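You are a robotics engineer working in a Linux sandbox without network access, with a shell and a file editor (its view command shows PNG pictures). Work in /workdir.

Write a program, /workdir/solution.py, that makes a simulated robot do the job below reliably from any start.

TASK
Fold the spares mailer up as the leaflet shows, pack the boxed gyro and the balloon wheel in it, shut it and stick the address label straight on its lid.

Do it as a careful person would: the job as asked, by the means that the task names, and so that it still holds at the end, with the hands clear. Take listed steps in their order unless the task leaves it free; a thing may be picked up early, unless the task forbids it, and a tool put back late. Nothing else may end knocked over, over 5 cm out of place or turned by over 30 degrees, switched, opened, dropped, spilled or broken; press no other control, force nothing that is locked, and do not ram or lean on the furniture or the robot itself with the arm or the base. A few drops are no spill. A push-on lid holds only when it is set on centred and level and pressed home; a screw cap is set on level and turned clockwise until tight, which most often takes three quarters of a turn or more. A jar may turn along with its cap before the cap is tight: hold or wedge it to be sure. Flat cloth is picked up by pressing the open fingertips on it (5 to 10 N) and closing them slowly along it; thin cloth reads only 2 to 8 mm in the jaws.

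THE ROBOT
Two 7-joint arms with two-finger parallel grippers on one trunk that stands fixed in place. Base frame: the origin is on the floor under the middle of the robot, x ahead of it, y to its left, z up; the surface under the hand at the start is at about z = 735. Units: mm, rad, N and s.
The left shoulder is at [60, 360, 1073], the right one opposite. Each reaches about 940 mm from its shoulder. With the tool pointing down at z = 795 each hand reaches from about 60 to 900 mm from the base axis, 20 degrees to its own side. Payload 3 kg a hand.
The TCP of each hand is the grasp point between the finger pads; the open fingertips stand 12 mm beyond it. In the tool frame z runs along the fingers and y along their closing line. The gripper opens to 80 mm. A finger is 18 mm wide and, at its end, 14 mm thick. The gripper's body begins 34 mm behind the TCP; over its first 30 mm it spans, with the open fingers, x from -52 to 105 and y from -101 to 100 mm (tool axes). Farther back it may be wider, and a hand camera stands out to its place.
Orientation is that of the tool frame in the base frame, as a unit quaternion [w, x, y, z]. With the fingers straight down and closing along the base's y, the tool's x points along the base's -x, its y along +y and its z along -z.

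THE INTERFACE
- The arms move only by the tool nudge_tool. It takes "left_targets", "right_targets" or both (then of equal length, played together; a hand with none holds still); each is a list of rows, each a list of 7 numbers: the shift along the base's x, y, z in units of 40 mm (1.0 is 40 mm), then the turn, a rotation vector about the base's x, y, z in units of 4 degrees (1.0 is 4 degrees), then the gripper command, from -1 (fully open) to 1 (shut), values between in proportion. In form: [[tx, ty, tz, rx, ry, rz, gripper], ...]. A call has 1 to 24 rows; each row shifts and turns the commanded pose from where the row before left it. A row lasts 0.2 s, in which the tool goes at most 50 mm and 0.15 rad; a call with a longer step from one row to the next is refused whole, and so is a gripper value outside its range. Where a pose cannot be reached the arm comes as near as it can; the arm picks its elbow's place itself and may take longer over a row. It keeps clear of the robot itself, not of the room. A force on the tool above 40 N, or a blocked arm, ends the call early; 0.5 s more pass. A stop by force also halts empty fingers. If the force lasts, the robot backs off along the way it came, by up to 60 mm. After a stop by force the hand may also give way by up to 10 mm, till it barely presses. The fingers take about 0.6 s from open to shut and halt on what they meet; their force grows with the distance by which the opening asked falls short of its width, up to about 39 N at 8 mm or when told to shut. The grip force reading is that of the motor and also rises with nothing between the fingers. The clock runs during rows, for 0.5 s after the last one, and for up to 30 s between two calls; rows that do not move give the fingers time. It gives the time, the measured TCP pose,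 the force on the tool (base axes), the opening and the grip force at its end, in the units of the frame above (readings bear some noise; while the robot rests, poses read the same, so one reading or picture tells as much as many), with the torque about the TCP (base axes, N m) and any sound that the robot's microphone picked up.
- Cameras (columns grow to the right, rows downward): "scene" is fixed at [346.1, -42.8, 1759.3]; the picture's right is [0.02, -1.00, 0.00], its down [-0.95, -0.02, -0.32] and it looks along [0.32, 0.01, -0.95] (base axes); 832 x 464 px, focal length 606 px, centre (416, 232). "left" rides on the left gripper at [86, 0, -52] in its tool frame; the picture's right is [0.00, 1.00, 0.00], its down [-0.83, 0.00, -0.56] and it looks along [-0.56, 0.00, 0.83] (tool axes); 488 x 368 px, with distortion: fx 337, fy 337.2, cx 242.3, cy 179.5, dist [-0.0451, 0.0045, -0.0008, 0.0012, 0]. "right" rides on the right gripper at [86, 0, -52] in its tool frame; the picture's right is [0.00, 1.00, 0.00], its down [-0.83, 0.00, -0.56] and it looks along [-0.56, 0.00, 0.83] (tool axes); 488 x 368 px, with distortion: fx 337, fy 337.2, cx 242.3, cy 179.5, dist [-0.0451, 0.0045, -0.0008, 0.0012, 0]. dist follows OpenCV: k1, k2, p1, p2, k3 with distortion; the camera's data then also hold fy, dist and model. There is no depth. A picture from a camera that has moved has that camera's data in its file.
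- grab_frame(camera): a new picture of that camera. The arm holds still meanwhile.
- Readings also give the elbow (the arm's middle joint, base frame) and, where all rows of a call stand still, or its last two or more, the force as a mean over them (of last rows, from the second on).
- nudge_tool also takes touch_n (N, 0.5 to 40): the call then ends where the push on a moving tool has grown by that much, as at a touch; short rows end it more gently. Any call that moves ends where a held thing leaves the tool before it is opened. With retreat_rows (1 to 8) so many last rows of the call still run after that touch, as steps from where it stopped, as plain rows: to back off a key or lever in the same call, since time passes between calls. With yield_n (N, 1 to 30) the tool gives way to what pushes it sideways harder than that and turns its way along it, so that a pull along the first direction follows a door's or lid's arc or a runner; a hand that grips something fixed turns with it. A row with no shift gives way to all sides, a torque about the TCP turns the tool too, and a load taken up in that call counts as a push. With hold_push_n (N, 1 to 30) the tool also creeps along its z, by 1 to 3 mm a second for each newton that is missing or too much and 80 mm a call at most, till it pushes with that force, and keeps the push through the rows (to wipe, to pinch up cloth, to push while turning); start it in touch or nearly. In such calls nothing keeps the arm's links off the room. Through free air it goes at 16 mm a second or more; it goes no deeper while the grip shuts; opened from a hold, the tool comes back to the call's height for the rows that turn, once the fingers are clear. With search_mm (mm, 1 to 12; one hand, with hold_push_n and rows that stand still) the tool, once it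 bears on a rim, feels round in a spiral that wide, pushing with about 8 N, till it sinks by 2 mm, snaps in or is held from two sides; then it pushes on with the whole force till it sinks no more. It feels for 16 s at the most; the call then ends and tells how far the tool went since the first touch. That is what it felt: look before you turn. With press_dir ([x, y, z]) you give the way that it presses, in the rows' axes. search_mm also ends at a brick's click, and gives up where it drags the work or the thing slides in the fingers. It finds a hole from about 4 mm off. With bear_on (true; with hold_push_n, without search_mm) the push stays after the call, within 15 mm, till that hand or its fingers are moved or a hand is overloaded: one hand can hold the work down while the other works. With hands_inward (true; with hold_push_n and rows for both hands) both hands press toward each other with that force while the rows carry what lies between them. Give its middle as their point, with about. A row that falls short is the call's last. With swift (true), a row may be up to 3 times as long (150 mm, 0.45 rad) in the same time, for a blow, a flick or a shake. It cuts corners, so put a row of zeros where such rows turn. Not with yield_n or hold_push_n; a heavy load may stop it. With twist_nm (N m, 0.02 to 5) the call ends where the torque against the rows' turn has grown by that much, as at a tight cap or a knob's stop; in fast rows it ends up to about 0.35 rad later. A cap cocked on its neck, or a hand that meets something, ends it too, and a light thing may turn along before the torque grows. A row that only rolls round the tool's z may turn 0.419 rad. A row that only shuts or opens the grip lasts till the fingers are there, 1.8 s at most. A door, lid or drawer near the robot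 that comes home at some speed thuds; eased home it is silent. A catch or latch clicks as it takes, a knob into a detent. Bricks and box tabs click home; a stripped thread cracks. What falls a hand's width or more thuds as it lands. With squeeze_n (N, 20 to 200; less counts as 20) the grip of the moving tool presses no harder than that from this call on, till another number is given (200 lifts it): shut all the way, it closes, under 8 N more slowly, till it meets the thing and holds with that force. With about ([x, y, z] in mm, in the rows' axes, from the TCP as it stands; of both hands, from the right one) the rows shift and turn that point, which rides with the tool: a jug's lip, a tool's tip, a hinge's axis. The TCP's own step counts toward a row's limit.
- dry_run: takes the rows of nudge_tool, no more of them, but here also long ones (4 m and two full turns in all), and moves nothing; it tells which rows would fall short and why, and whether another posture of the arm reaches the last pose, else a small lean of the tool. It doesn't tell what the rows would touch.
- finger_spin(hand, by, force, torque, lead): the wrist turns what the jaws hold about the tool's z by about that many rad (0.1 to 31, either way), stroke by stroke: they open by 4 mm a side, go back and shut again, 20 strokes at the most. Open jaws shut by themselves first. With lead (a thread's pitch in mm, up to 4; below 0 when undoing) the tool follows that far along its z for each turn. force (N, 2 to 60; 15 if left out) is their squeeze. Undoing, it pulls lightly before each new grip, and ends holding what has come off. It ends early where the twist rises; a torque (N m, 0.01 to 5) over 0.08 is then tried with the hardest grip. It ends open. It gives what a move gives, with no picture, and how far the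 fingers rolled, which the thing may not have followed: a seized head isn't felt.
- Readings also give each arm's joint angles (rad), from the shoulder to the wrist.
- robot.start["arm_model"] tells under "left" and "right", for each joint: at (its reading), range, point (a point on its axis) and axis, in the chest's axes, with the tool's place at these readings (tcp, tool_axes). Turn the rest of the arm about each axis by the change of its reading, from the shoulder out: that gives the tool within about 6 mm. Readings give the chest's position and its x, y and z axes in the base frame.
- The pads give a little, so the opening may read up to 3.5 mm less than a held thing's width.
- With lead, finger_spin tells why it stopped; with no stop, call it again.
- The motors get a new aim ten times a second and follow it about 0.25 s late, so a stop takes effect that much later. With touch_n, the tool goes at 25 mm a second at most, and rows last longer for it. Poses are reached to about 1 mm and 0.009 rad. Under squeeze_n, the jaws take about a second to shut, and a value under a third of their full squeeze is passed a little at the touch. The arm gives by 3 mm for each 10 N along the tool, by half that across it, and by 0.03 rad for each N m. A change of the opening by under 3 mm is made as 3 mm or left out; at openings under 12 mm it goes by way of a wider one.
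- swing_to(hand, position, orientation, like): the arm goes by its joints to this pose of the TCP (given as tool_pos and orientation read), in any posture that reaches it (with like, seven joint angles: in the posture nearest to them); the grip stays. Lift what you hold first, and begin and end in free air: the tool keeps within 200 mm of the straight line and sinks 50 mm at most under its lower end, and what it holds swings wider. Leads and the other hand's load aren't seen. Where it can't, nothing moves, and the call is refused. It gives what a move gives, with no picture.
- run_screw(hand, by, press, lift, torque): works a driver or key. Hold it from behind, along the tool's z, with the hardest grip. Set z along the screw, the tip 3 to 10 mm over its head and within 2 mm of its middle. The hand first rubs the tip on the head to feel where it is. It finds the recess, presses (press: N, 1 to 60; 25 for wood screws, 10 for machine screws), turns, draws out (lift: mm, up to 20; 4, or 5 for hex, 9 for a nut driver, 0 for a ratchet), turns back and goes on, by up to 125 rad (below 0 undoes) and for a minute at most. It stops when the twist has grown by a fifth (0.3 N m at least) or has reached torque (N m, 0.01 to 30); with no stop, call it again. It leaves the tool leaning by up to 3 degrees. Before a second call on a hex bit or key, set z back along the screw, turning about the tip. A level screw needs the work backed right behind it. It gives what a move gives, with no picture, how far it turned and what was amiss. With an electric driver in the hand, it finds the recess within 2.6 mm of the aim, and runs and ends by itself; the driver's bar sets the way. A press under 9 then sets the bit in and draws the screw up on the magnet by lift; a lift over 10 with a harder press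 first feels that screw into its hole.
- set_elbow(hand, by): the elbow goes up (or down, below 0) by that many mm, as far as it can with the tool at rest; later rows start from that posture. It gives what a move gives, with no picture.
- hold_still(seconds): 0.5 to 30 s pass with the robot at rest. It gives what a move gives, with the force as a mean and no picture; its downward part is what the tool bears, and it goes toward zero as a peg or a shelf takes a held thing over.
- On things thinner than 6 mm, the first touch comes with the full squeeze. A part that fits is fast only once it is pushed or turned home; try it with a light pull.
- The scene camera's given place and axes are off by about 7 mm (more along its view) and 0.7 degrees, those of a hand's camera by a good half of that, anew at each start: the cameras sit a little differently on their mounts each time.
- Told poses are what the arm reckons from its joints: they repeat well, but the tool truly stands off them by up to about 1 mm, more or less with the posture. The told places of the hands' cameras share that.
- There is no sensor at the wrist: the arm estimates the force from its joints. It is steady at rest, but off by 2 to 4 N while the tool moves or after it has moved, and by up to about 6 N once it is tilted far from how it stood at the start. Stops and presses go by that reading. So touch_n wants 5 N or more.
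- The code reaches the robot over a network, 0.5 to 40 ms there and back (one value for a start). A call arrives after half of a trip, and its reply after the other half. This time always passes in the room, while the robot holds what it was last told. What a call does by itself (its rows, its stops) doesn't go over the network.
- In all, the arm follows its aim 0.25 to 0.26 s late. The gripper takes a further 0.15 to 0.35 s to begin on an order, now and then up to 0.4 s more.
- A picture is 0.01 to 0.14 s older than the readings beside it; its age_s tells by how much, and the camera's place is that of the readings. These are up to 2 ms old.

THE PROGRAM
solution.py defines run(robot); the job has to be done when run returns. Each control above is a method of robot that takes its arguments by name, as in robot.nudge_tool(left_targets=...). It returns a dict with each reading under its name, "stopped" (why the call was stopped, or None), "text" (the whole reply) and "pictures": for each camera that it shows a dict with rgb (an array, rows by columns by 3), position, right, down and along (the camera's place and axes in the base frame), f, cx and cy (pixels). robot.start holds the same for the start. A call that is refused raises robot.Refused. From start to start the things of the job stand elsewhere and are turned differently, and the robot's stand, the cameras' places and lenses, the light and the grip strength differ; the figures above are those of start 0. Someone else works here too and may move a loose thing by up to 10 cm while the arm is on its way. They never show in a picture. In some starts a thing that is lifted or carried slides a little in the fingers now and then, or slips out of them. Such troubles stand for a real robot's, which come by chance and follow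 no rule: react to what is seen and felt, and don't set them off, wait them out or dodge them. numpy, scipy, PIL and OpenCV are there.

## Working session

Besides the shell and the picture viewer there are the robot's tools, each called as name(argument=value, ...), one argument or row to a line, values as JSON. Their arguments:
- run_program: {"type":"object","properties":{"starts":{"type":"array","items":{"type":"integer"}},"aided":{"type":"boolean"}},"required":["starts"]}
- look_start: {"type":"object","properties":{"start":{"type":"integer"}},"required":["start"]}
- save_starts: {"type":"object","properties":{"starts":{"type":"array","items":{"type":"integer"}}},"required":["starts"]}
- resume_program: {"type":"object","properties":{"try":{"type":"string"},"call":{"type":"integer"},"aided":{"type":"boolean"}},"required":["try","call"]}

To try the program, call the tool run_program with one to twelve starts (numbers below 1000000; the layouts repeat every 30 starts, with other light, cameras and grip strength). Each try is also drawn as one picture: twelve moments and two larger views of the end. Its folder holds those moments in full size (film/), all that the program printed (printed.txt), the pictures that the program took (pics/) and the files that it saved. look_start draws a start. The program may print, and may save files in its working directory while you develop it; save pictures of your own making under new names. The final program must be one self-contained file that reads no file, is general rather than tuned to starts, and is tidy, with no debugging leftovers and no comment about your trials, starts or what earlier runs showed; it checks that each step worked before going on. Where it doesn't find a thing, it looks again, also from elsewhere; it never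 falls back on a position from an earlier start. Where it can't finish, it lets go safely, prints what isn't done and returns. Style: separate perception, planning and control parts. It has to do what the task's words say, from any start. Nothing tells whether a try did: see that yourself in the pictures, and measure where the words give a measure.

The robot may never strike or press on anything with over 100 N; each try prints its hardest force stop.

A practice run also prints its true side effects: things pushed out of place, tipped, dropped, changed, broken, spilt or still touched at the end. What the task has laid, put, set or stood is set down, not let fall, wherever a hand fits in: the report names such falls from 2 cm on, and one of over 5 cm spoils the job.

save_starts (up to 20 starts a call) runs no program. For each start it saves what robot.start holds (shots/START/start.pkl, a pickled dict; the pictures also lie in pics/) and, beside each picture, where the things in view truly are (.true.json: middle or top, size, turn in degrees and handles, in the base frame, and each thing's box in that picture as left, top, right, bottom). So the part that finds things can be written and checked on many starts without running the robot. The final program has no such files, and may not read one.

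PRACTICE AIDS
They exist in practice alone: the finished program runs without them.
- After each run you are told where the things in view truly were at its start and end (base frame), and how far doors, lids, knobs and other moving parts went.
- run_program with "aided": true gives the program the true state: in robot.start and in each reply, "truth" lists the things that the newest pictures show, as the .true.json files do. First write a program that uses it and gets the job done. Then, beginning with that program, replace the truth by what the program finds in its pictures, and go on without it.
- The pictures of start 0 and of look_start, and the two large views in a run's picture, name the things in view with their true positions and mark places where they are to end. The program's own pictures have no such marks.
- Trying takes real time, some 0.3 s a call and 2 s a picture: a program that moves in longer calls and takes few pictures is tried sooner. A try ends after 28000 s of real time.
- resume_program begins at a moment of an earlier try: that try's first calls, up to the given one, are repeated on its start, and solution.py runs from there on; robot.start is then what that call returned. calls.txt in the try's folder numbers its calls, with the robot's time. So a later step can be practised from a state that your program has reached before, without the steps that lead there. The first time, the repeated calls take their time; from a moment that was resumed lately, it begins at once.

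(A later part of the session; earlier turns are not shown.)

View /workdir/tmp/m.png

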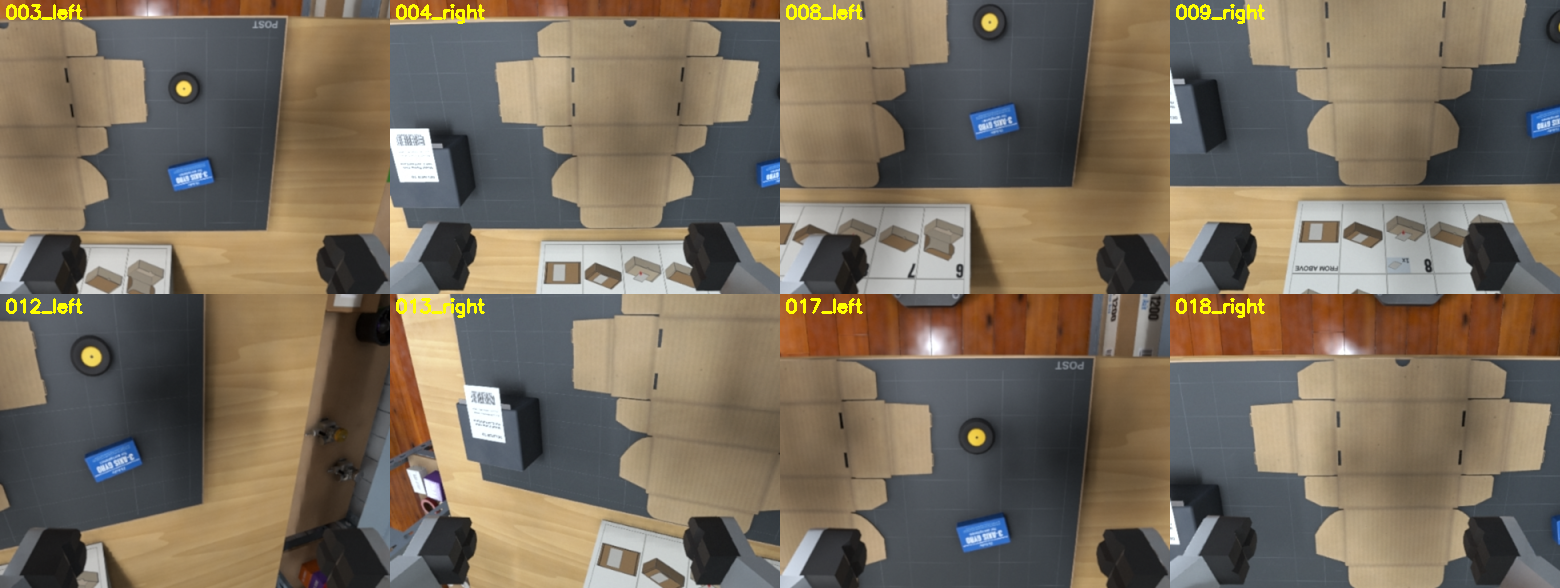

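```bash
cd /workdir; wc -l src/*.py
```

```text
  212 src/a_base.py
  276 src/b_percep.py
  227 src/d_control.py
  559 src/e_plan.py
  502 src/f_job.py
 1776 total
```

```bash
cd /workdir; cat src/a_base.py src/b_percep.py
```

```text
"""Fold the spares mailer, pack the gyro and the wheel, shut it and stick the label on.

Parts: geometry (what the things look like), perception (where they are), control (how the
arms move), planning (where the hands go) and the job (the steps and their checks).
Lengths are in mm and angles in degrees. A mailer's frame has u ahead, v to the left and z up
from the middle of its base panel.
"""
import math
import re
from contextlib import suppress
from typing import NamedTuple

import cv2
import numpy as np
from scipy.optimize import least_squares
from scipy.spatial.transform import Rotation, Slerp

HANDS = ("left", "right")
SIDE = {"left": 1, "right": -1}
OTHER = {"left": "right", "right": "left"}


class Trouble(Exception):
    """A step did not work."""


# ------------------------------------------------------------------ geometry

BOARD_Z = 747.0
CARD = 3.0
CARD_Z = BOARD_Z + CARD / 2
HALF_BASE = 56.5
WALL = 57.5
LID = 110.0
LABEL_Z = 822.0 - CARD_Z


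def sin(degrees):
    return math.sin(math.radians(degrees))


def cos(degrees):
    return math.cos(math.radians(degrees))


def rot_x(degrees):
    c, s = cos(degrees), sin(degrees)
    return np.array([[1, 0, 0], [0, c, -s], [0, s, c]])


def rot_y(degrees):
    c, s = cos(degrees), sin(degrees)
    return np.array([[c, 0, s], [0, 1, 0], [-s, 0, c]])


def rot_z(degrees):
    c, s = cos(degrees), sin(degrees)
    return np.array([[c, -s, 0], [s, c, 0], [0, 0, 1]])


class Frame:
    """An origin and axes in the base frame."""

    def __init__(self, origin, axes):
        self.origin = np.asarray(origin, float)
        self.axes = axes

    @classmethod
    def on_board(cls, x, y, yaw=0.0, z=0.0):
        return cls((x, y, CARD_Z + z), rot_z(yaw))

    @classmethod
    def of(cls, state):
        return cls.on_board(state["x"], state["y"], state["yaw"], state.get("z", 0.0))

    def state(self):
        return {"x": self.origin[0], "y": self.origin[1],
                "yaw": math.degrees(math.atan2(self.axes[1, 0], self.axes[0, 0]))}

    def point(self, local):
        return self.origin + np.asarray(local, float) @ self.axes.T

    def local(self, point):
        return (np.asarray(point, float) - self.origin) @ self.axes

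    def moved(self, offset, turn=np.eye(3)):
        return Frame(self.point(offset), self.axes @ turn)

    def hinged(self, pivot, turn):
        return self.moved(pivot - turn @ pivot, turn)


class Slab:
    """A convex outline with a thickness, and points spread along its edges."""

    def __init__(self, outline, low, high, spacing=5.0, blind=()):
        corners = np.array(outline, float)
        if cv2.contourArea(corners.astype(np.float32), True) < 0:
            corners = corners[::-1]
        self.corners, self.high = corners, high
        normals, offsets, points, tangents = [(0, 0, 1), (0, 0, -1)], [high, -low], [], []
        for a, b in zip(corners, np.roll(corners, -1, 0)):
            length = np.linalg.norm(b - a)
            along = (b - a) / length
            normals.append((along[1], -along[0], 0))
            offsets.append(along[1] * a[0] - along[0] * a[1])
            count = max(1, round(length / spacing))
            for k in range(count):
                u, v = a + (b - a) * (k + 0.5) / count
                if not any(u0 < abs(u) < u1 and v0 < abs(v) < v1 for u0, u1, v0, v1 in blind):
                    points += [(u, v, low), (u, v, high)]
                    tangents += [(*along, 0)] * 2
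            if high - low > 2 * spacing:
                heights = np.arange(low + spacing / 2, high, spacing)
                points += [(*a, z) for z in heights]
                tangents += [(0, 0, 1)] * len(heights)
        self.normals, self.offsets = np.array(normals, float), np.array(offsets, float)
        self.points, self.tangents = np.array(points, float), np.array(tangents, float)

    def crossed(self, eye, rays, length=np.inf):
        """Which rays from the eye (all in the slab's own frame) meet it within so many times their length."""
        slope = rays @ self.normals.T
        reach = (self.offsets - self.normals @ eye) / np.where(np.abs(slope) < 1e-12, 1e-12, slope)
        enter = np.where(slope < 0, reach, 0).max(1)
        return enter < np.where(slope >= 0, reach, length).min(1, initial=length)


class Solid:
    """A rigid thing on the board: one slab, placed by x, y and yaw."""

    def __init__(self, name, outline, low, high, colour, turns, spacing=4.0):
        self.name, self.colour, self.turns = name, colour, turns
        self.slabs = {"body": Slab(outline, low, high, spacing)}

    def frames(self, state):
        return {"body": Frame.of(state)}


class Mailer:
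    """The die-cut blank: panels that turn about their creases by the angles of a state."""

    name, colour, turns = "mailer", "card", range(-45, 46, 3)

    def __init__(self):
        def both(half):
            return half + [(u, -v) for u, v in half[::-1]]

        outlines = {
            "base": both([(-56.5, 98), (56.5, 98)]),
            "front": both([(-56.5, 95), (-114, 95)]),
            "back": both([(56.5, 95), (114, 95)]),
            "lid": both([(114, 88), (225, 88)]),
            "tuck": both([(224, 83), (260, 83), (272, 77), (278, 62)]),
        }
        self.creases = {"front": ("base", "u", -56.5), "back": ("base", "u", 56.5),
                        "lid": ("back", "u", 114), "tuck": ("lid", "u", 224)}
        ear = [(59.5, 95), (59.5, 145), (63, 148.6), (96.5, 148.6), (110.4, 124.6), (112.4, 95)]
        wing = [(118, 87), (121, 100.5), (131, 113), (146, 125.6), (164.5, 136.5), (200.3, 136.5), (218.7, 87)]
        flaps = {
            "front ear": ("front", 95, [(-u, v) for u, v in ear]),
            "back ear": ("back", 95, ear),
            "outer": ("base", 98, [(-58, 98), (58, 98), (58, 158), (-58, 158)]),
            "top": ("{} outer", 156.5, [(-54, 156.5), (54, 156.5), (54, 163.5), (-54, 163.5)]),
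            "inner": ("{} top", 163.5, [(-54, 163.5), (54, 163.5), (50.7, 220.4), (-50.7, 220.4)]),
            "wing": ("lid", 87, wing),
        }
        for hand, side in SIDE.items():
            for name, (parent, v_crease, outline) in flaps.items():
                outlines[f"{hand} {name}"] = [(u, side * v) for u, v in outline]
                self.creases[f"{hand} {name}"] = (parent.format(hand), "v", side * v_crease)
        notch_and_tabs = [(105, 120, -1, 14), (15, 45, 215, 225)]
        self.slabs = {name: Slab(outline, -CARD / 2, CARD / 2, blind=notch_and_tabs)
                      for name, outline in outlines.items()}

    def frames(self, state):
        frames = {"base": Frame.of(state)}
        for name, (parent, across, at) in self.creases.items():
            angle = math.copysign(1, at) * state.get(name, 0.0)
            if across == "u":
                frames[name] = frames[parent].hinged(np.array([at, 0, 0]), rot_y(-angle))
            else:
                frames[name] = frames[parent].hinged(np.array([0, at, 0]), rot_x(angle))
        return frames


class HeldLabel:
    """The label as it hangs from the fingertips: slid and turned between them, and drooping."""

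    name, colour = "address label", "white"
    OVERHANG = 78

    def __init__(self, tips):
        self.tips, self.slabs = tips, LABEL.slabs

    def frames(self, state):
        held = self.tips.moved((state["along"], state["across"], 0), rot_z(state["turn"]))
        return {"body": held.moved((0, 0, 0), rot_y(state["droop"])).moved((self.OVERHANG - 45, 0, 0))}


def rectangle(length, width):
    return [(a * length / 2, b * width / 2) for a, b in ((1, 1), (-1, 1), (-1, -1), (1, -1))]


def circle(radius):
    return [(radius * cos(a), radius * sin(a)) for a in range(0, 360, 15)]


MAILER = Mailer()
BOARD = Solid("board", rectangle(394, 894), -1.6, -1.5, "dark", range(-8, 9, 2), 12.0)
GYRO = Solid("boxed gyro", rectangle(45, 75), -1.5, 15.5, "blue", range(-90, 90, 10))
WHEEL = Solid("balloon wheel", circle(12.5), 14.9, 15.0, "yellow", [0])
LABEL = Solid("address label", rectangle(90, 66), -0.1, 0.0, "white", range(-30, 31, 5))


# ---------------------------------------------------------------- perception

class View:
    """One picture with its camera.

    The camera's mount corrects its told place: a shift and a turn in its own axes, then a shift
    and a tilt of its arm in the base's x and y.
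    """

    def __init__(self, name, shot, mounts):
        self.name, self.mounts = name, mounts
        self.eye = np.array(shot["position"], float)
        told = np.column_stack([shot["right"], shot["down"], shot["along"]])
        self.axes = Rotation.from_matrix(told).as_matrix()
        self.focal = np.array([shot["f"], shot.get("fy", shot["f"])], float)
        self.centre = np.array([shot["cx"], shot["cy"]], float)
        self.dist = np.zeros(5) if shot.get("dist") is None else np.array(shot["dist"], float)
        rgb = np.asarray(shot["rgb"], np.float32)
        self.height, self.width = rgb.shape[:2]
        self.grey = rgb @ np.float32([0.3, 0.59, 0.11])
        red, green, blue = np.log(cv2.GaussianBlur(rgb, (0, 0), 0.7) + 6).transpose(2, 0, 1)
        warm, bright = red - blue - 0.3, 0.6 * (green - math.log(120))
        self.tints = {"card": warm, "dark": -warm, "blue": -warm - 0.75, "yellow": warm + bright,
                      "white": 0.8 * (blue - math.log(115))}

    def frame(self):
        mount = self.mounts[self.name]
        turn = rot_x(mount[3]) @ rot_y(mount[4]) @ rot_z(mount[5])
        arm = Frame(self.eye + [mount[6], mount[7], 0], rot_x(mount[8]) @ rot_y(mount[9]) @ self.axes)
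        return arm.moved(mount[:3], turn)

    def pixels(self, local):
        """Pixels of points given in the camera's own frame."""
        depth = np.maximum(local[..., 2], 1e-3)
        x, y = local[..., 0] / depth, local[..., 1] / depth
        k1, k2, p1, p2, k3 = self.dist
        r2 = np.minimum(x * x + y * y, 2.5)
        gain = 1 + r2 * (k1 + r2 * (k2 + r2 * k3))
        bent = np.stack([x * gain + 2 * p1 * x * y + p2 * (r2 + 2 * x * x),
                         y * gain + p1 * (r2 + 2 * y * y) + 2 * p2 * x * y], -1)
        return np.clip(self.centre + self.focal * bent, -1e4, 1e4)

    def project(self, points):
        return self.pixels(self.frame().local(points))

    def shows(self, pixels, margin=5):
        """Which pixels lie in the picture and, for a hand's camera, above its own fingers."""
        bottom = self.height - margin if self.name == "scene" else 0.72 * self.height
        x, y = pixels[..., 0], pixels[..., 1]
        return (x > margin) & (x < self.width - margin) & (y > margin) & (y < bottom)

    @staticmethod
    def sample(image, pixels):
        grid = np.asarray(pixels, np.float32)
        return cv2.remap(image, grid[..., 0], grid[..., 1], cv2.INTER_LINEAR,
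                         borderMode=cv2.BORDER_REPLICATE)


class Outline:
    """The points of a shape's edges that stand against the background in one view."""

    def __init__(self, shape, state, view):
        self.view = view
        frames, camera = shape.frames(state), view.frame()
        self.names = np.concatenate([[name] * len(slab.points) for name, slab in shape.slabs.items()])
        self.local = np.vstack([slab.points for slab in shape.slabs.values()])
        points = camera.local(self.points(frames))
        tangents = np.vstack([slab.tangents @ frames[name].axes.T
                              for name, slab in shape.slabs.items()]) @ camera.axes
        rays = points / np.linalg.norm(points, axis=1)[:, None]
        across = np.cross(rays, tangents)
        size = np.linalg.norm(across, axis=1)
        across /= np.maximum(size, 1e-9)[:, None] * view.focal[0]

        def covered(offset):
            probes = (rays + offset * across) @ camera.axes.T
            return np.any([slab.crossed(frames[name].local(camera.origin), probes @ frames[name].axes)
                           for name, slab in shape.slabs.items()], 0)

        one, other = covered(0.05), covered(-0.05)
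        across[one] *= -1
        pixels = view.pixels(points)
        keep = (one != other) & ~covered(2.5) & ~covered(5) & covered(-2.5)
        keep &= (size > 0.3) & (points[:, 2] > 40) & view.shows(pixels)
        along = (view.pixels(points + 0.1 * tangents) - pixels)[keep]
        normals = along[:, ::-1] * [1, -1] / np.linalg.norm(along, axis=1)[:, None]
        outward = (view.pixels(rays + across) - pixels)[keep]
        self.normals = normals * np.sign((normals * outward).sum(1))[:, None]
        self.names, self.local, self.pixels = self.names[keep], self.local[keep], pixels[keep]
        self.scale = view.focal[0] / points[keep, 2]

    def points(self, frames):
        points = np.zeros_like(self.local)
        for name, frame in frames.items():
            own = self.names == name
            points[own] = frame.point(self.local[own])
        return points

    def measure(self, colour, reach):
        """How many pixels outward the true edge lies from each point; nan where none is seen."""
        if not len(self.pixels):
            return np.zeros(0)
        limit = np.clip(reach * self.scale, 2.5, 45)[:, None]
        steps = np.arange(-math.ceil(limit.max()) - 5, math.ceil(limit.max()) + 5.1, 0.5)
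        line = self.pixels[:, None] + self.normals[:, None] * steps[:, None]
        beside = self.normals[:, None, ::-1] * [1, -1]
        tint, grey = (np.mean([self.view.sample(image, line + k * beside) for k in (-1, 0, 1)], 0)
                      for image in (self.view.tints[colour], self.view.grey))
        drop = np.mean([np.roll(tint, k, 1) - np.roll(tint, -k, 1) for k in (2, 4, 6)], 0)
        peak = (drop >= np.roll(drop, 1, 1)) & (drop >= np.roll(drop, -1, 1))
        valid = peak & (drop > 0.22) & (np.abs(steps) <= limit) & self.view.shows(line)
        best = np.argmax(valid * np.minimum(drop, 0.45) * np.exp(-(steps / limit) ** 2), 1)
        near = np.abs(steps - steps[best][:, None]) <= 2
        slope = np.roll(grey, 1, 1) - np.roll(grey, -1, 1)
        slope *= np.sign((slope * near).sum(1))[:, None]
        sharp = (slope * near).max(1) > 5
        weight = np.where(sharp[:, None], slope, drop) * near
        weight = np.maximum(weight - 0.4 * weight.max(1)[:, None], 0)
        offset = (weight * steps).sum(1) / np.maximum(weight.sum(1), 1e-9)
        return np.where(valid.any(1), offset, np.nan)


class Fit:
    """A shape's state that lays its outline best onto the edges in some views.

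    spread names what may change and by about how much; reach is how far off the edges may be;
    cameras names those whose mounts are calibrated along with it.
    """

    EDGE_PIXELS = 1.0
    MOUNT_SPREAD = np.array([5.0, 5.0, 6.0, 0.5, 0.5, 0.5, 0.4, 0.4, 0.15, 0.15])

    def __init__(self, shape, guess, spread, views, reach=12.0, cameras=()):
        self.shape, self.state, self.views = shape, dict(guess), views
        self.free, self.cameras = list(spread), cameras
        sigma = np.concatenate([list(spread.values())] + [self.MOUNT_SPREAD] * len(cameras))
        first = self._values()
        for span in [max(2.5, reach * 0.7 ** k) for k in range(int(3 * math.log(reach)) + 2)]:
            outlines = [Outline(shape, self.state, view) for view in views]
            offsets = np.concatenate([o.measure(shape.colour, span) for o in outlines])
            scale = np.concatenate([np.maximum(0.7, 0.3 * span * o.scale) for o in outlines])
            seen = np.isfinite(offsets)
            slopes, values = self._slopes(outlines)[seen], self._values()
            step = np.zeros(len(values))
            for _ in range(6):
                weight = 1 / (1 + ((offsets[seen] - slopes @ step) / scale[seen]) ** 2) ** 2
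                weighted = slopes.T * weight / (scale[seen] / 0.7 * self.EDGE_PIXELS) ** 2
                information = weighted @ slopes + np.diag(sigma ** -2.0)
                step = np.linalg.solve(information, weighted @ offsets[seen] + (first - values) / sigma ** 2)
            self._assign(values + step)
        self.error = dict(zip(self.free, np.sqrt(np.diag(np.linalg.inv(information)))))
        self.outlines = [Outline(shape, self.state, view) for view in views]
        self.offsets = np.concatenate([o.measure(shape.colour, 2.5) for o in self.outlines])
        self.names = np.concatenate([o.names for o in self.outlines])
        self.matched = np.abs(np.nan_to_num(self.offsets, nan=9.0)) < 1.5

    def support(self, *panels):
        """The share of the outline (of these panels) that the pictures bear out."""
        own = np.isin(self.names, panels) if panels else np.ones(len(self.names), bool)
        return self.matched[own].sum() / max(own.sum(), 8)

    def _values(self):
        mounts = [self.views[0].mounts[name] for name in self.cameras]
        return np.concatenate([[self.state.get(key, 0.0) for key in self.free]] + mounts)

    def _assign(self, values):
        self.state.update(zip(self.free, values))
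        for name, mount in zip(self.cameras, values[len(self.free):].reshape(-1, len(self.MOUNT_SPREAD))):
            self.views[0].mounts[name] = mount.copy()

    def _slopes(self, outlines):
        values, columns = self._values(), []
        for change in 0.01 * np.eye(len(values)):
            self._assign(values + change)
            frames = self.shape.frames(self.state)
            columns.append(np.concatenate([((o.view.project(o.points(frames)) - o.pixels) * o.normals).sum(1)
                                           for o in outlines]) / 0.01)
        self._assign(values)
        return np.array(columns).T


def edge_contrast(state, panel, views):
    """How clearly the pictures show the edges of one of the mailer's panels where this state puts them."""
    frames, slab = MAILER.frames(state), MAILER.slabs[panel]
    points, tangents = frames[panel].point(slab.points), slab.tangents @ frames[panel].axes.T
    contrasts = []
    for view in views:
        eye, pixels = view.frame().origin, view.project(points)
        seen = view.shows(pixels, 8)
        for name, other in MAILER.slabs.items():
            start, rays = frames[name].local(eye), (points - eye) @ frames[name].axes
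            seen &= ~other.crossed(start, rays, 0.97)
        along = view.project(points + tangents) - pixels
        normals = along[:, ::-1] * [1, -1] / np.maximum(np.linalg.norm(along, axis=1), 1e-6)[:, None]
        line = pixels[:, None] + normals[:, None] * np.arange(-2.0, 2.1)[:, None]
        contrasts += list(np.ptp(np.log(view.sample(view.grey, line) + 10), axis=1)[seen])
    return np.minimum(contrasts, 0.3).sum() / (len(contrasts) + 8)


def flap_angle(state, flap, views):
    return max(range(-32, 121, 4), key=lambda angle: edge_contrast({**state, flap: angle}, flap, views))


def stands_upright(state, wall, views):
    fit = Fit(MAILER, state, {"x": 2, "y": 2, "yaw": 1, wall: 20}, views, 20)
    return fit.state[wall] > 80 and fit.support(wall) > 0.3


def lid_gap(state, views):
    """The largest share of the shut lid's place in which a view shows the dark inside of the box."""
    grid = np.stack(np.broadcast_arrays(np.arange(-48, 49, 4)[:, None], np.arange(-80, 81, 4), WALL), -1)
    shares = []
    for view in views:
        pixels = view.project(Frame.of(state).point(grid))
        grey = view.sample(cv2.GaussianBlur(view.grey, (0, 0), 2), pixels)[view.shows(pixels)]
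        if len(grey) > 100:
            shares.append(np.mean(grey < 0.35 * np.percentile(grey, 80)))
    return max(shares, default=1.0)


def search(shape, views, area, z=0.0):
    """The state in which a flat-lying shape best matches its colour's patches, and how well (0 to 1).

    area gives the least and the greatest x and y to try; z is how far above the board it lies.
    """
    corners = np.vstack([slab.corners for slab in shape.slabs.values()])
    radius = np.linalg.norm(corners, axis=1).max()
    cell = 2.0 if radius < 100 else 4.0
    half = math.ceil(radius / cell) + 8
    xs, ys = (np.arange(low - half * cell, high + half * cell, cell) for low, high in area)
    top = CARD_Z + z + max(slab.high for slab in shape.slabs.values())
    grid = np.stack(np.broadcast_arrays(xs[:, None], ys[None], top), -1)
    evidence, count = 0, 0
    for view in views:
        pixels = view.project(grid)
        shown = view.shows(pixels)
        evidence = evidence + shown * np.clip(view.sample(view.tints[shape.colour], pixels) / 0.2, -1, 1)
        count = count + shown
    evidence = np.float32(evidence / np.maximum(count, 1))
    best, state = -1.0, None
    for yaw in shape.turns:
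        mask = np.zeros((2 * half + 1,) * 2, np.float32)
        for slab in shape.slabs.values():
            cells = (slab.corners @ rot_z(yaw)[:2, :2].T / cell + half)[:, ::-1]
            cv2.fillConvexPoly(mask, np.round(8 * cells).astype(np.int32), 1.0, shift=3)
        template = mask - cv2.GaussianBlur(mask, (0, 0), 4)
        scores = cv2.matchTemplate(evidence, template, cv2.TM_CCORR) / np.abs(template).sum()
        _, score, _, (column, row) = cv2.minMaxLoc(scores)
        if score > best:
            best, state = score, {"x": xs[row + half], "y": ys[column + half], "z": z, "yaw": float(yaw)}
    return state, best


def find(shape, views, area, z=0.0):
    """The state of a thing that lies somewhere in the area, or None if the views don't show it."""
    state, score = search(shape, views, area, z)
    if score < (0.25 if shape in (MAILER, BOARD) else 0.45):
        return None
    fit = Fit(shape, state, {"x": 20, "y": 20, "yaw": 5 if len(shape.turns) > 1 else 0.1}, views, 8)
    return fit.state if fit.support() > 0.45 else None


def around(state, radius):
    return [(state[axis] - radius, state[axis] + radius) for axis in "xy"]


def nearby(state):
    """States shifted and turned a little from this one."""
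    return [{**state, **Frame.of(state).moved((u, v, 0), rot_z(yaw)).state()}
            for u in (-25, 0, 25) for v in (-25, 0, 25) for yaw in (-8, 0, 8)]


def apart(one, other):
    return math.hypot(one["x"] - other["x"], one["y"] - other["y"])
```

```bash
cd /workdir; cat src/d_control.py
```

```text
# ------------------------------------------------------------------- control

class Slipped(Trouble):
    """What a hand carried has left its fingers."""


class Blocked(Trouble):
    """A move ended early because the hand met something."""


class Pose(NamedTuple):
    position: np.ndarray
    axes: np.ndarray
    opening: float


class Leg:
    """Poses to pass in one motion, by at most step mm and turn degrees in a row of 0.2 s."""

    def __init__(self, *poses, step=45.0, turn=8.0):
        self.poses, self.step, self.turn = poses, step, turn

    def rows_between(self, a, b):
        turn = math.degrees(Rotation.from_matrix(b.axes @ a.axes.T).magnitude())
        shift = np.linalg.norm(b.position - a.position)
        return max(1, math.ceil(shift / self.step), math.ceil(turn / self.turn))


GENTLE = 1.7
STIFFNESS = 3.0


def between(a, b, count):
    turning = Slerp([0, 1], Rotation.from_matrix([a.axes, b.axes]))
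    return [Pose(a.position + (b.position - a.position) * share, turning(share).as_matrix(), b.opening)
            for share in np.arange(1, count + 1) / count]


class Linkage:
    """One arm's joints. Its swivel is how far the elbow is turned outward from straight up."""

    def __init__(self, start, hand):
        self.model, self.side = start["arm_model"][hand], SIDE[hand]
        self.chest = Frame(start["chest position"], np.array(start["chest axes"]).T)

    def forward(self, joints):
        """The tool's frame, the swivel and the elbow's place at these joint angles."""
        model, link, points = self.model, self.chest, []
        for point, axis, change in zip(np.array(model["point"]), np.array(model["axis"]),
                                       np.subtract(joints, model["at"])):
            points.append(link.point(point))
            link = link.hinged(point, Rotation.from_rotvec(axis * change).as_matrix())
        to_elbow, to_wrist = points[3] - points[1], points[5] - points[1]
        to_wrist /= np.linalg.norm(to_wrist)
        left = np.cross((0, 0, 1), to_wrist)
        swivel = math.atan2(self.side * to_elbow @ left, to_elbow @ np.cross(to_wrist, left))
        return link.moved(model["tcp"], np.array(model["tool_axes"]).T), math.degrees(swivel), points[3]

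    def posture(self, pose, swivel):
        """The joint angles that reach a pose with this swivel."""
        def errors(joints):
            tool, reached, _ = self.forward(joints)
            return [*(tool.origin - pose.position) / 300, math.radians(reached - swivel),
                    *Rotation.from_matrix(tool.axes @ pose.axes.T).as_rotvec()]

        low, high = np.array(self.model["range"]).T
        low[[1, 5]] = 0
        seeds = [(-swivel / 80, 0.7, swivel / 50, 2.1, -swivel / 50, 0.8, roll) for roll in (1.0, -0.5, -2.0)]
        return min((least_squares(errors, seed, bounds=(low, high), max_nfev=40) for seed in seeds),
                   key=lambda result: result.cost).x


class Arms:
    """Moves the hands through poses and keeps track of where each one is told to be."""

    ROWS_IN_A_CALL = 24
    JOLTS = 2

    def __init__(self, robot):
        self.robot, self.reading = robot, robot.start
        self.aim = {hand: self.reached(hand) for hand in HANDS}
        self.linkages = {hand: Linkage(robot.start, hand) for hand in HANDS}

    def reached(self, hand):
        w, x, y, z = self.reading[f"{hand}_orientation"]
        return Pose(np.array(self.reading[f"{hand}_tool_pos"], float),
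                    Rotation.from_quat([x, y, z, w]).as_matrix(), self.width(hand))

    def width(self, hand):
        return float(self.reading[f"{hand}_gripper_width"])

    def force(self, hand):
        return float(np.linalg.norm(self.reading[f"{hand}_wrist_force"]))

    def swivel(self, hand):
        return self.linkages[hand].forward(self.reading[f"{hand}_joint angles"])[1]

    def wait(self, seconds):
        self._call(self.robot.hold_still, seconds=seconds)

    def shoot(self, camera):
        return self.robot.grab_frame(camera=camera)["pictures"][camera]

    def move(self, hand, *legs, **options):
        for leg in legs:
            self.move_both({hand: leg}, **options)

    def move_both(self, legs, carrying=False, **options):
        """Run one leg for each hand named; they pass their poses at the same moments.

        Card meets a finger with a jolt now and then, which stops the arm. A slow leg then goes on gently.
        """
        paths, count = self._paths(legs), self.ROWS_IN_A_CALL
        jolts_left = self.JOLTS if all(leg.step <= 15 for leg in legs.values()) else 0
        while any(paths.values()):
            why = self._play({hand: path[:count] for hand, path in paths.items()}, options)
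            if not why:
                paths = {hand: path[count:] for hand, path in paths.items()}
                continue
            if "left the tool" in why:
                if carrying:
                    raise Slipped("it slipped out of the fingers")
            elif "touch_n" in options and "blocked" not in why:
                return
            elif "force" in why and jolts_left:
                jolts_left -= 1
            else:
                raise Blocked(why.split(";")[0])
            row = re.search(r"row (\d+)", why)
            done = int(row.group(1)) - 1 if row else count
            paths = {hand: path[min(done, len(path) - 1):] for hand, path in paths.items()}
            eased = self._paths({hand: Leg(*path[:2], step=GENTLE) for hand, path in paths.items()})
            paths = {hand: eased[hand] + path[2:] for hand, path in paths.items()}

    def grip(self, hand, opening, **options):
        self.move(hand, Leg(self.aim[hand]._replace(opening=opening)), **options)

    def lift(self, hand, height):
        pose = self.aim[hand]
        self.move(hand, Leg(pose._replace(position=np.maximum(pose.position, (-np.inf, -np.inf, height))), step=20))

    def turn_elbow(self, hand, swivel):
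        """With the tool at rest, raise or lower an elbow that is already turned outward."""
        linkage = self.linkages[hand]
        _, now, elbow = linkage.forward(self.reading[f"{hand}_joint angles"])
        _, _, wanted = linkage.forward(linkage.posture(self.aim[hand], swivel))
        if now > 5 and abs(swivel - now) > 6:
            self._call(self.robot.set_elbow, hand=hand, by=float(wanted[2] - elbow[2]))
            self._settle(hand)

    def bear_down(self, hand, force):
        """Lower or ease a hand that rests on the work until it presses with about this force."""
        for _ in range(5):
            missing = force - self.reading[f"{hand}_wrist_force"][2]
            if abs(missing) < 3:
                return
            pose, sink = self.aim[hand], np.clip(missing / STIFFNESS, -6, 4)
            self.move(hand, Leg(pose._replace(position=pose.position - (0, 0, sink)), step=GENTLE))

    def swing(self, hand, pose, swivel):
        """Go to a pose in free air by the joints."""
        posture = self.linkages[hand].posture(pose, swivel).tolist()
        x, y, z, w = Rotation.from_matrix(pose.axes).as_quat().tolist()
        self._call(self.robot.swing_to, hand=hand, position=pose.position.tolist(),
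                   orientation=[w, x, y, z], like=posture)
        self._settle(hand)

    def _settle(self, hand):
        self._take_over(hand)
        if self.reading["stopped"]:
            raise Trouble(f"the {hand} arm {self.reading['stopped'].split(';')[0]}")

    def _call(self, control, **arguments):
        try:
            self.reading = control(**arguments)
        except self.robot.Refused as refusal:
            raise Trouble(f"a move was refused: {refusal}") from refusal

    def _take_over(self, hand):
        self.aim[hand] = self.reached(hand)._replace(opening=self.aim[hand].opening)

    def _rows(self, hand, poses):
        rows = []
        for a, b in zip([self.aim[hand]] + poses, poses):
            turn = np.degrees(Rotation.from_matrix(b.axes @ a.axes.T).as_rotvec())
            rows.append([*((b.position - a.position) / 40).tolist(), *(turn / 4).tolist(),
                         float(np.clip(1 - b.opening / 40, -1, 1))])
        return rows

    def _paths(self, legs):
        """The pose of each row, for each hand."""
        paths = {hand: [self.aim[hand]] for hand in legs}
        for poses in zip(*(leg.poses for leg in legs.values())):
            targets = dict(zip(legs, poses))
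            count = max(legs[hand].rows_between(paths[hand][-1], targets[hand]) for hand in legs)
            for hand, path in paths.items():
                path += between(path[-1], targets[hand], count)
        return {hand: path[1:] for hand, path in paths.items()}

    def _play(self, paths, options):
        """Make one call; returns why it was stopped, or None."""
        rows = {f"{hand}_targets": self._rows(hand, poses) for hand, poses in paths.items()}
        self._call(self.robot.nudge_tool, **rows, **options)
        self.aim.update({hand: poses[-1] for hand, poses in paths.items()})
        why = self.reading["stopped"]
        if why:
            resting = {hand: self.aim[hand] for hand in HANDS if hand not in paths}
            for hand in HANDS:
                self._take_over(hand)
            self._resume_holding(resting)
        else:
            self._check_arrival(paths)
        return why

    def _resume_holding(self, resting):
        """A stop relaxes both arms, so a hand that was holding the work down has to press again."""
        for hand, pose in resting.items():
            if np.linalg.norm(pose.position - self.aim[hand].position) > 1.5:
                self.move(hand, Leg(pose, step=GENTLE))

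    def _check_arrival(self, hands):
        for hand in hands:
            if np.linalg.norm(self.reached(hand).position - self.aim[hand].position) > 28:
                self._take_over(hand)
                raise Trouble(f"the {hand} hand fell short of its pose")
```

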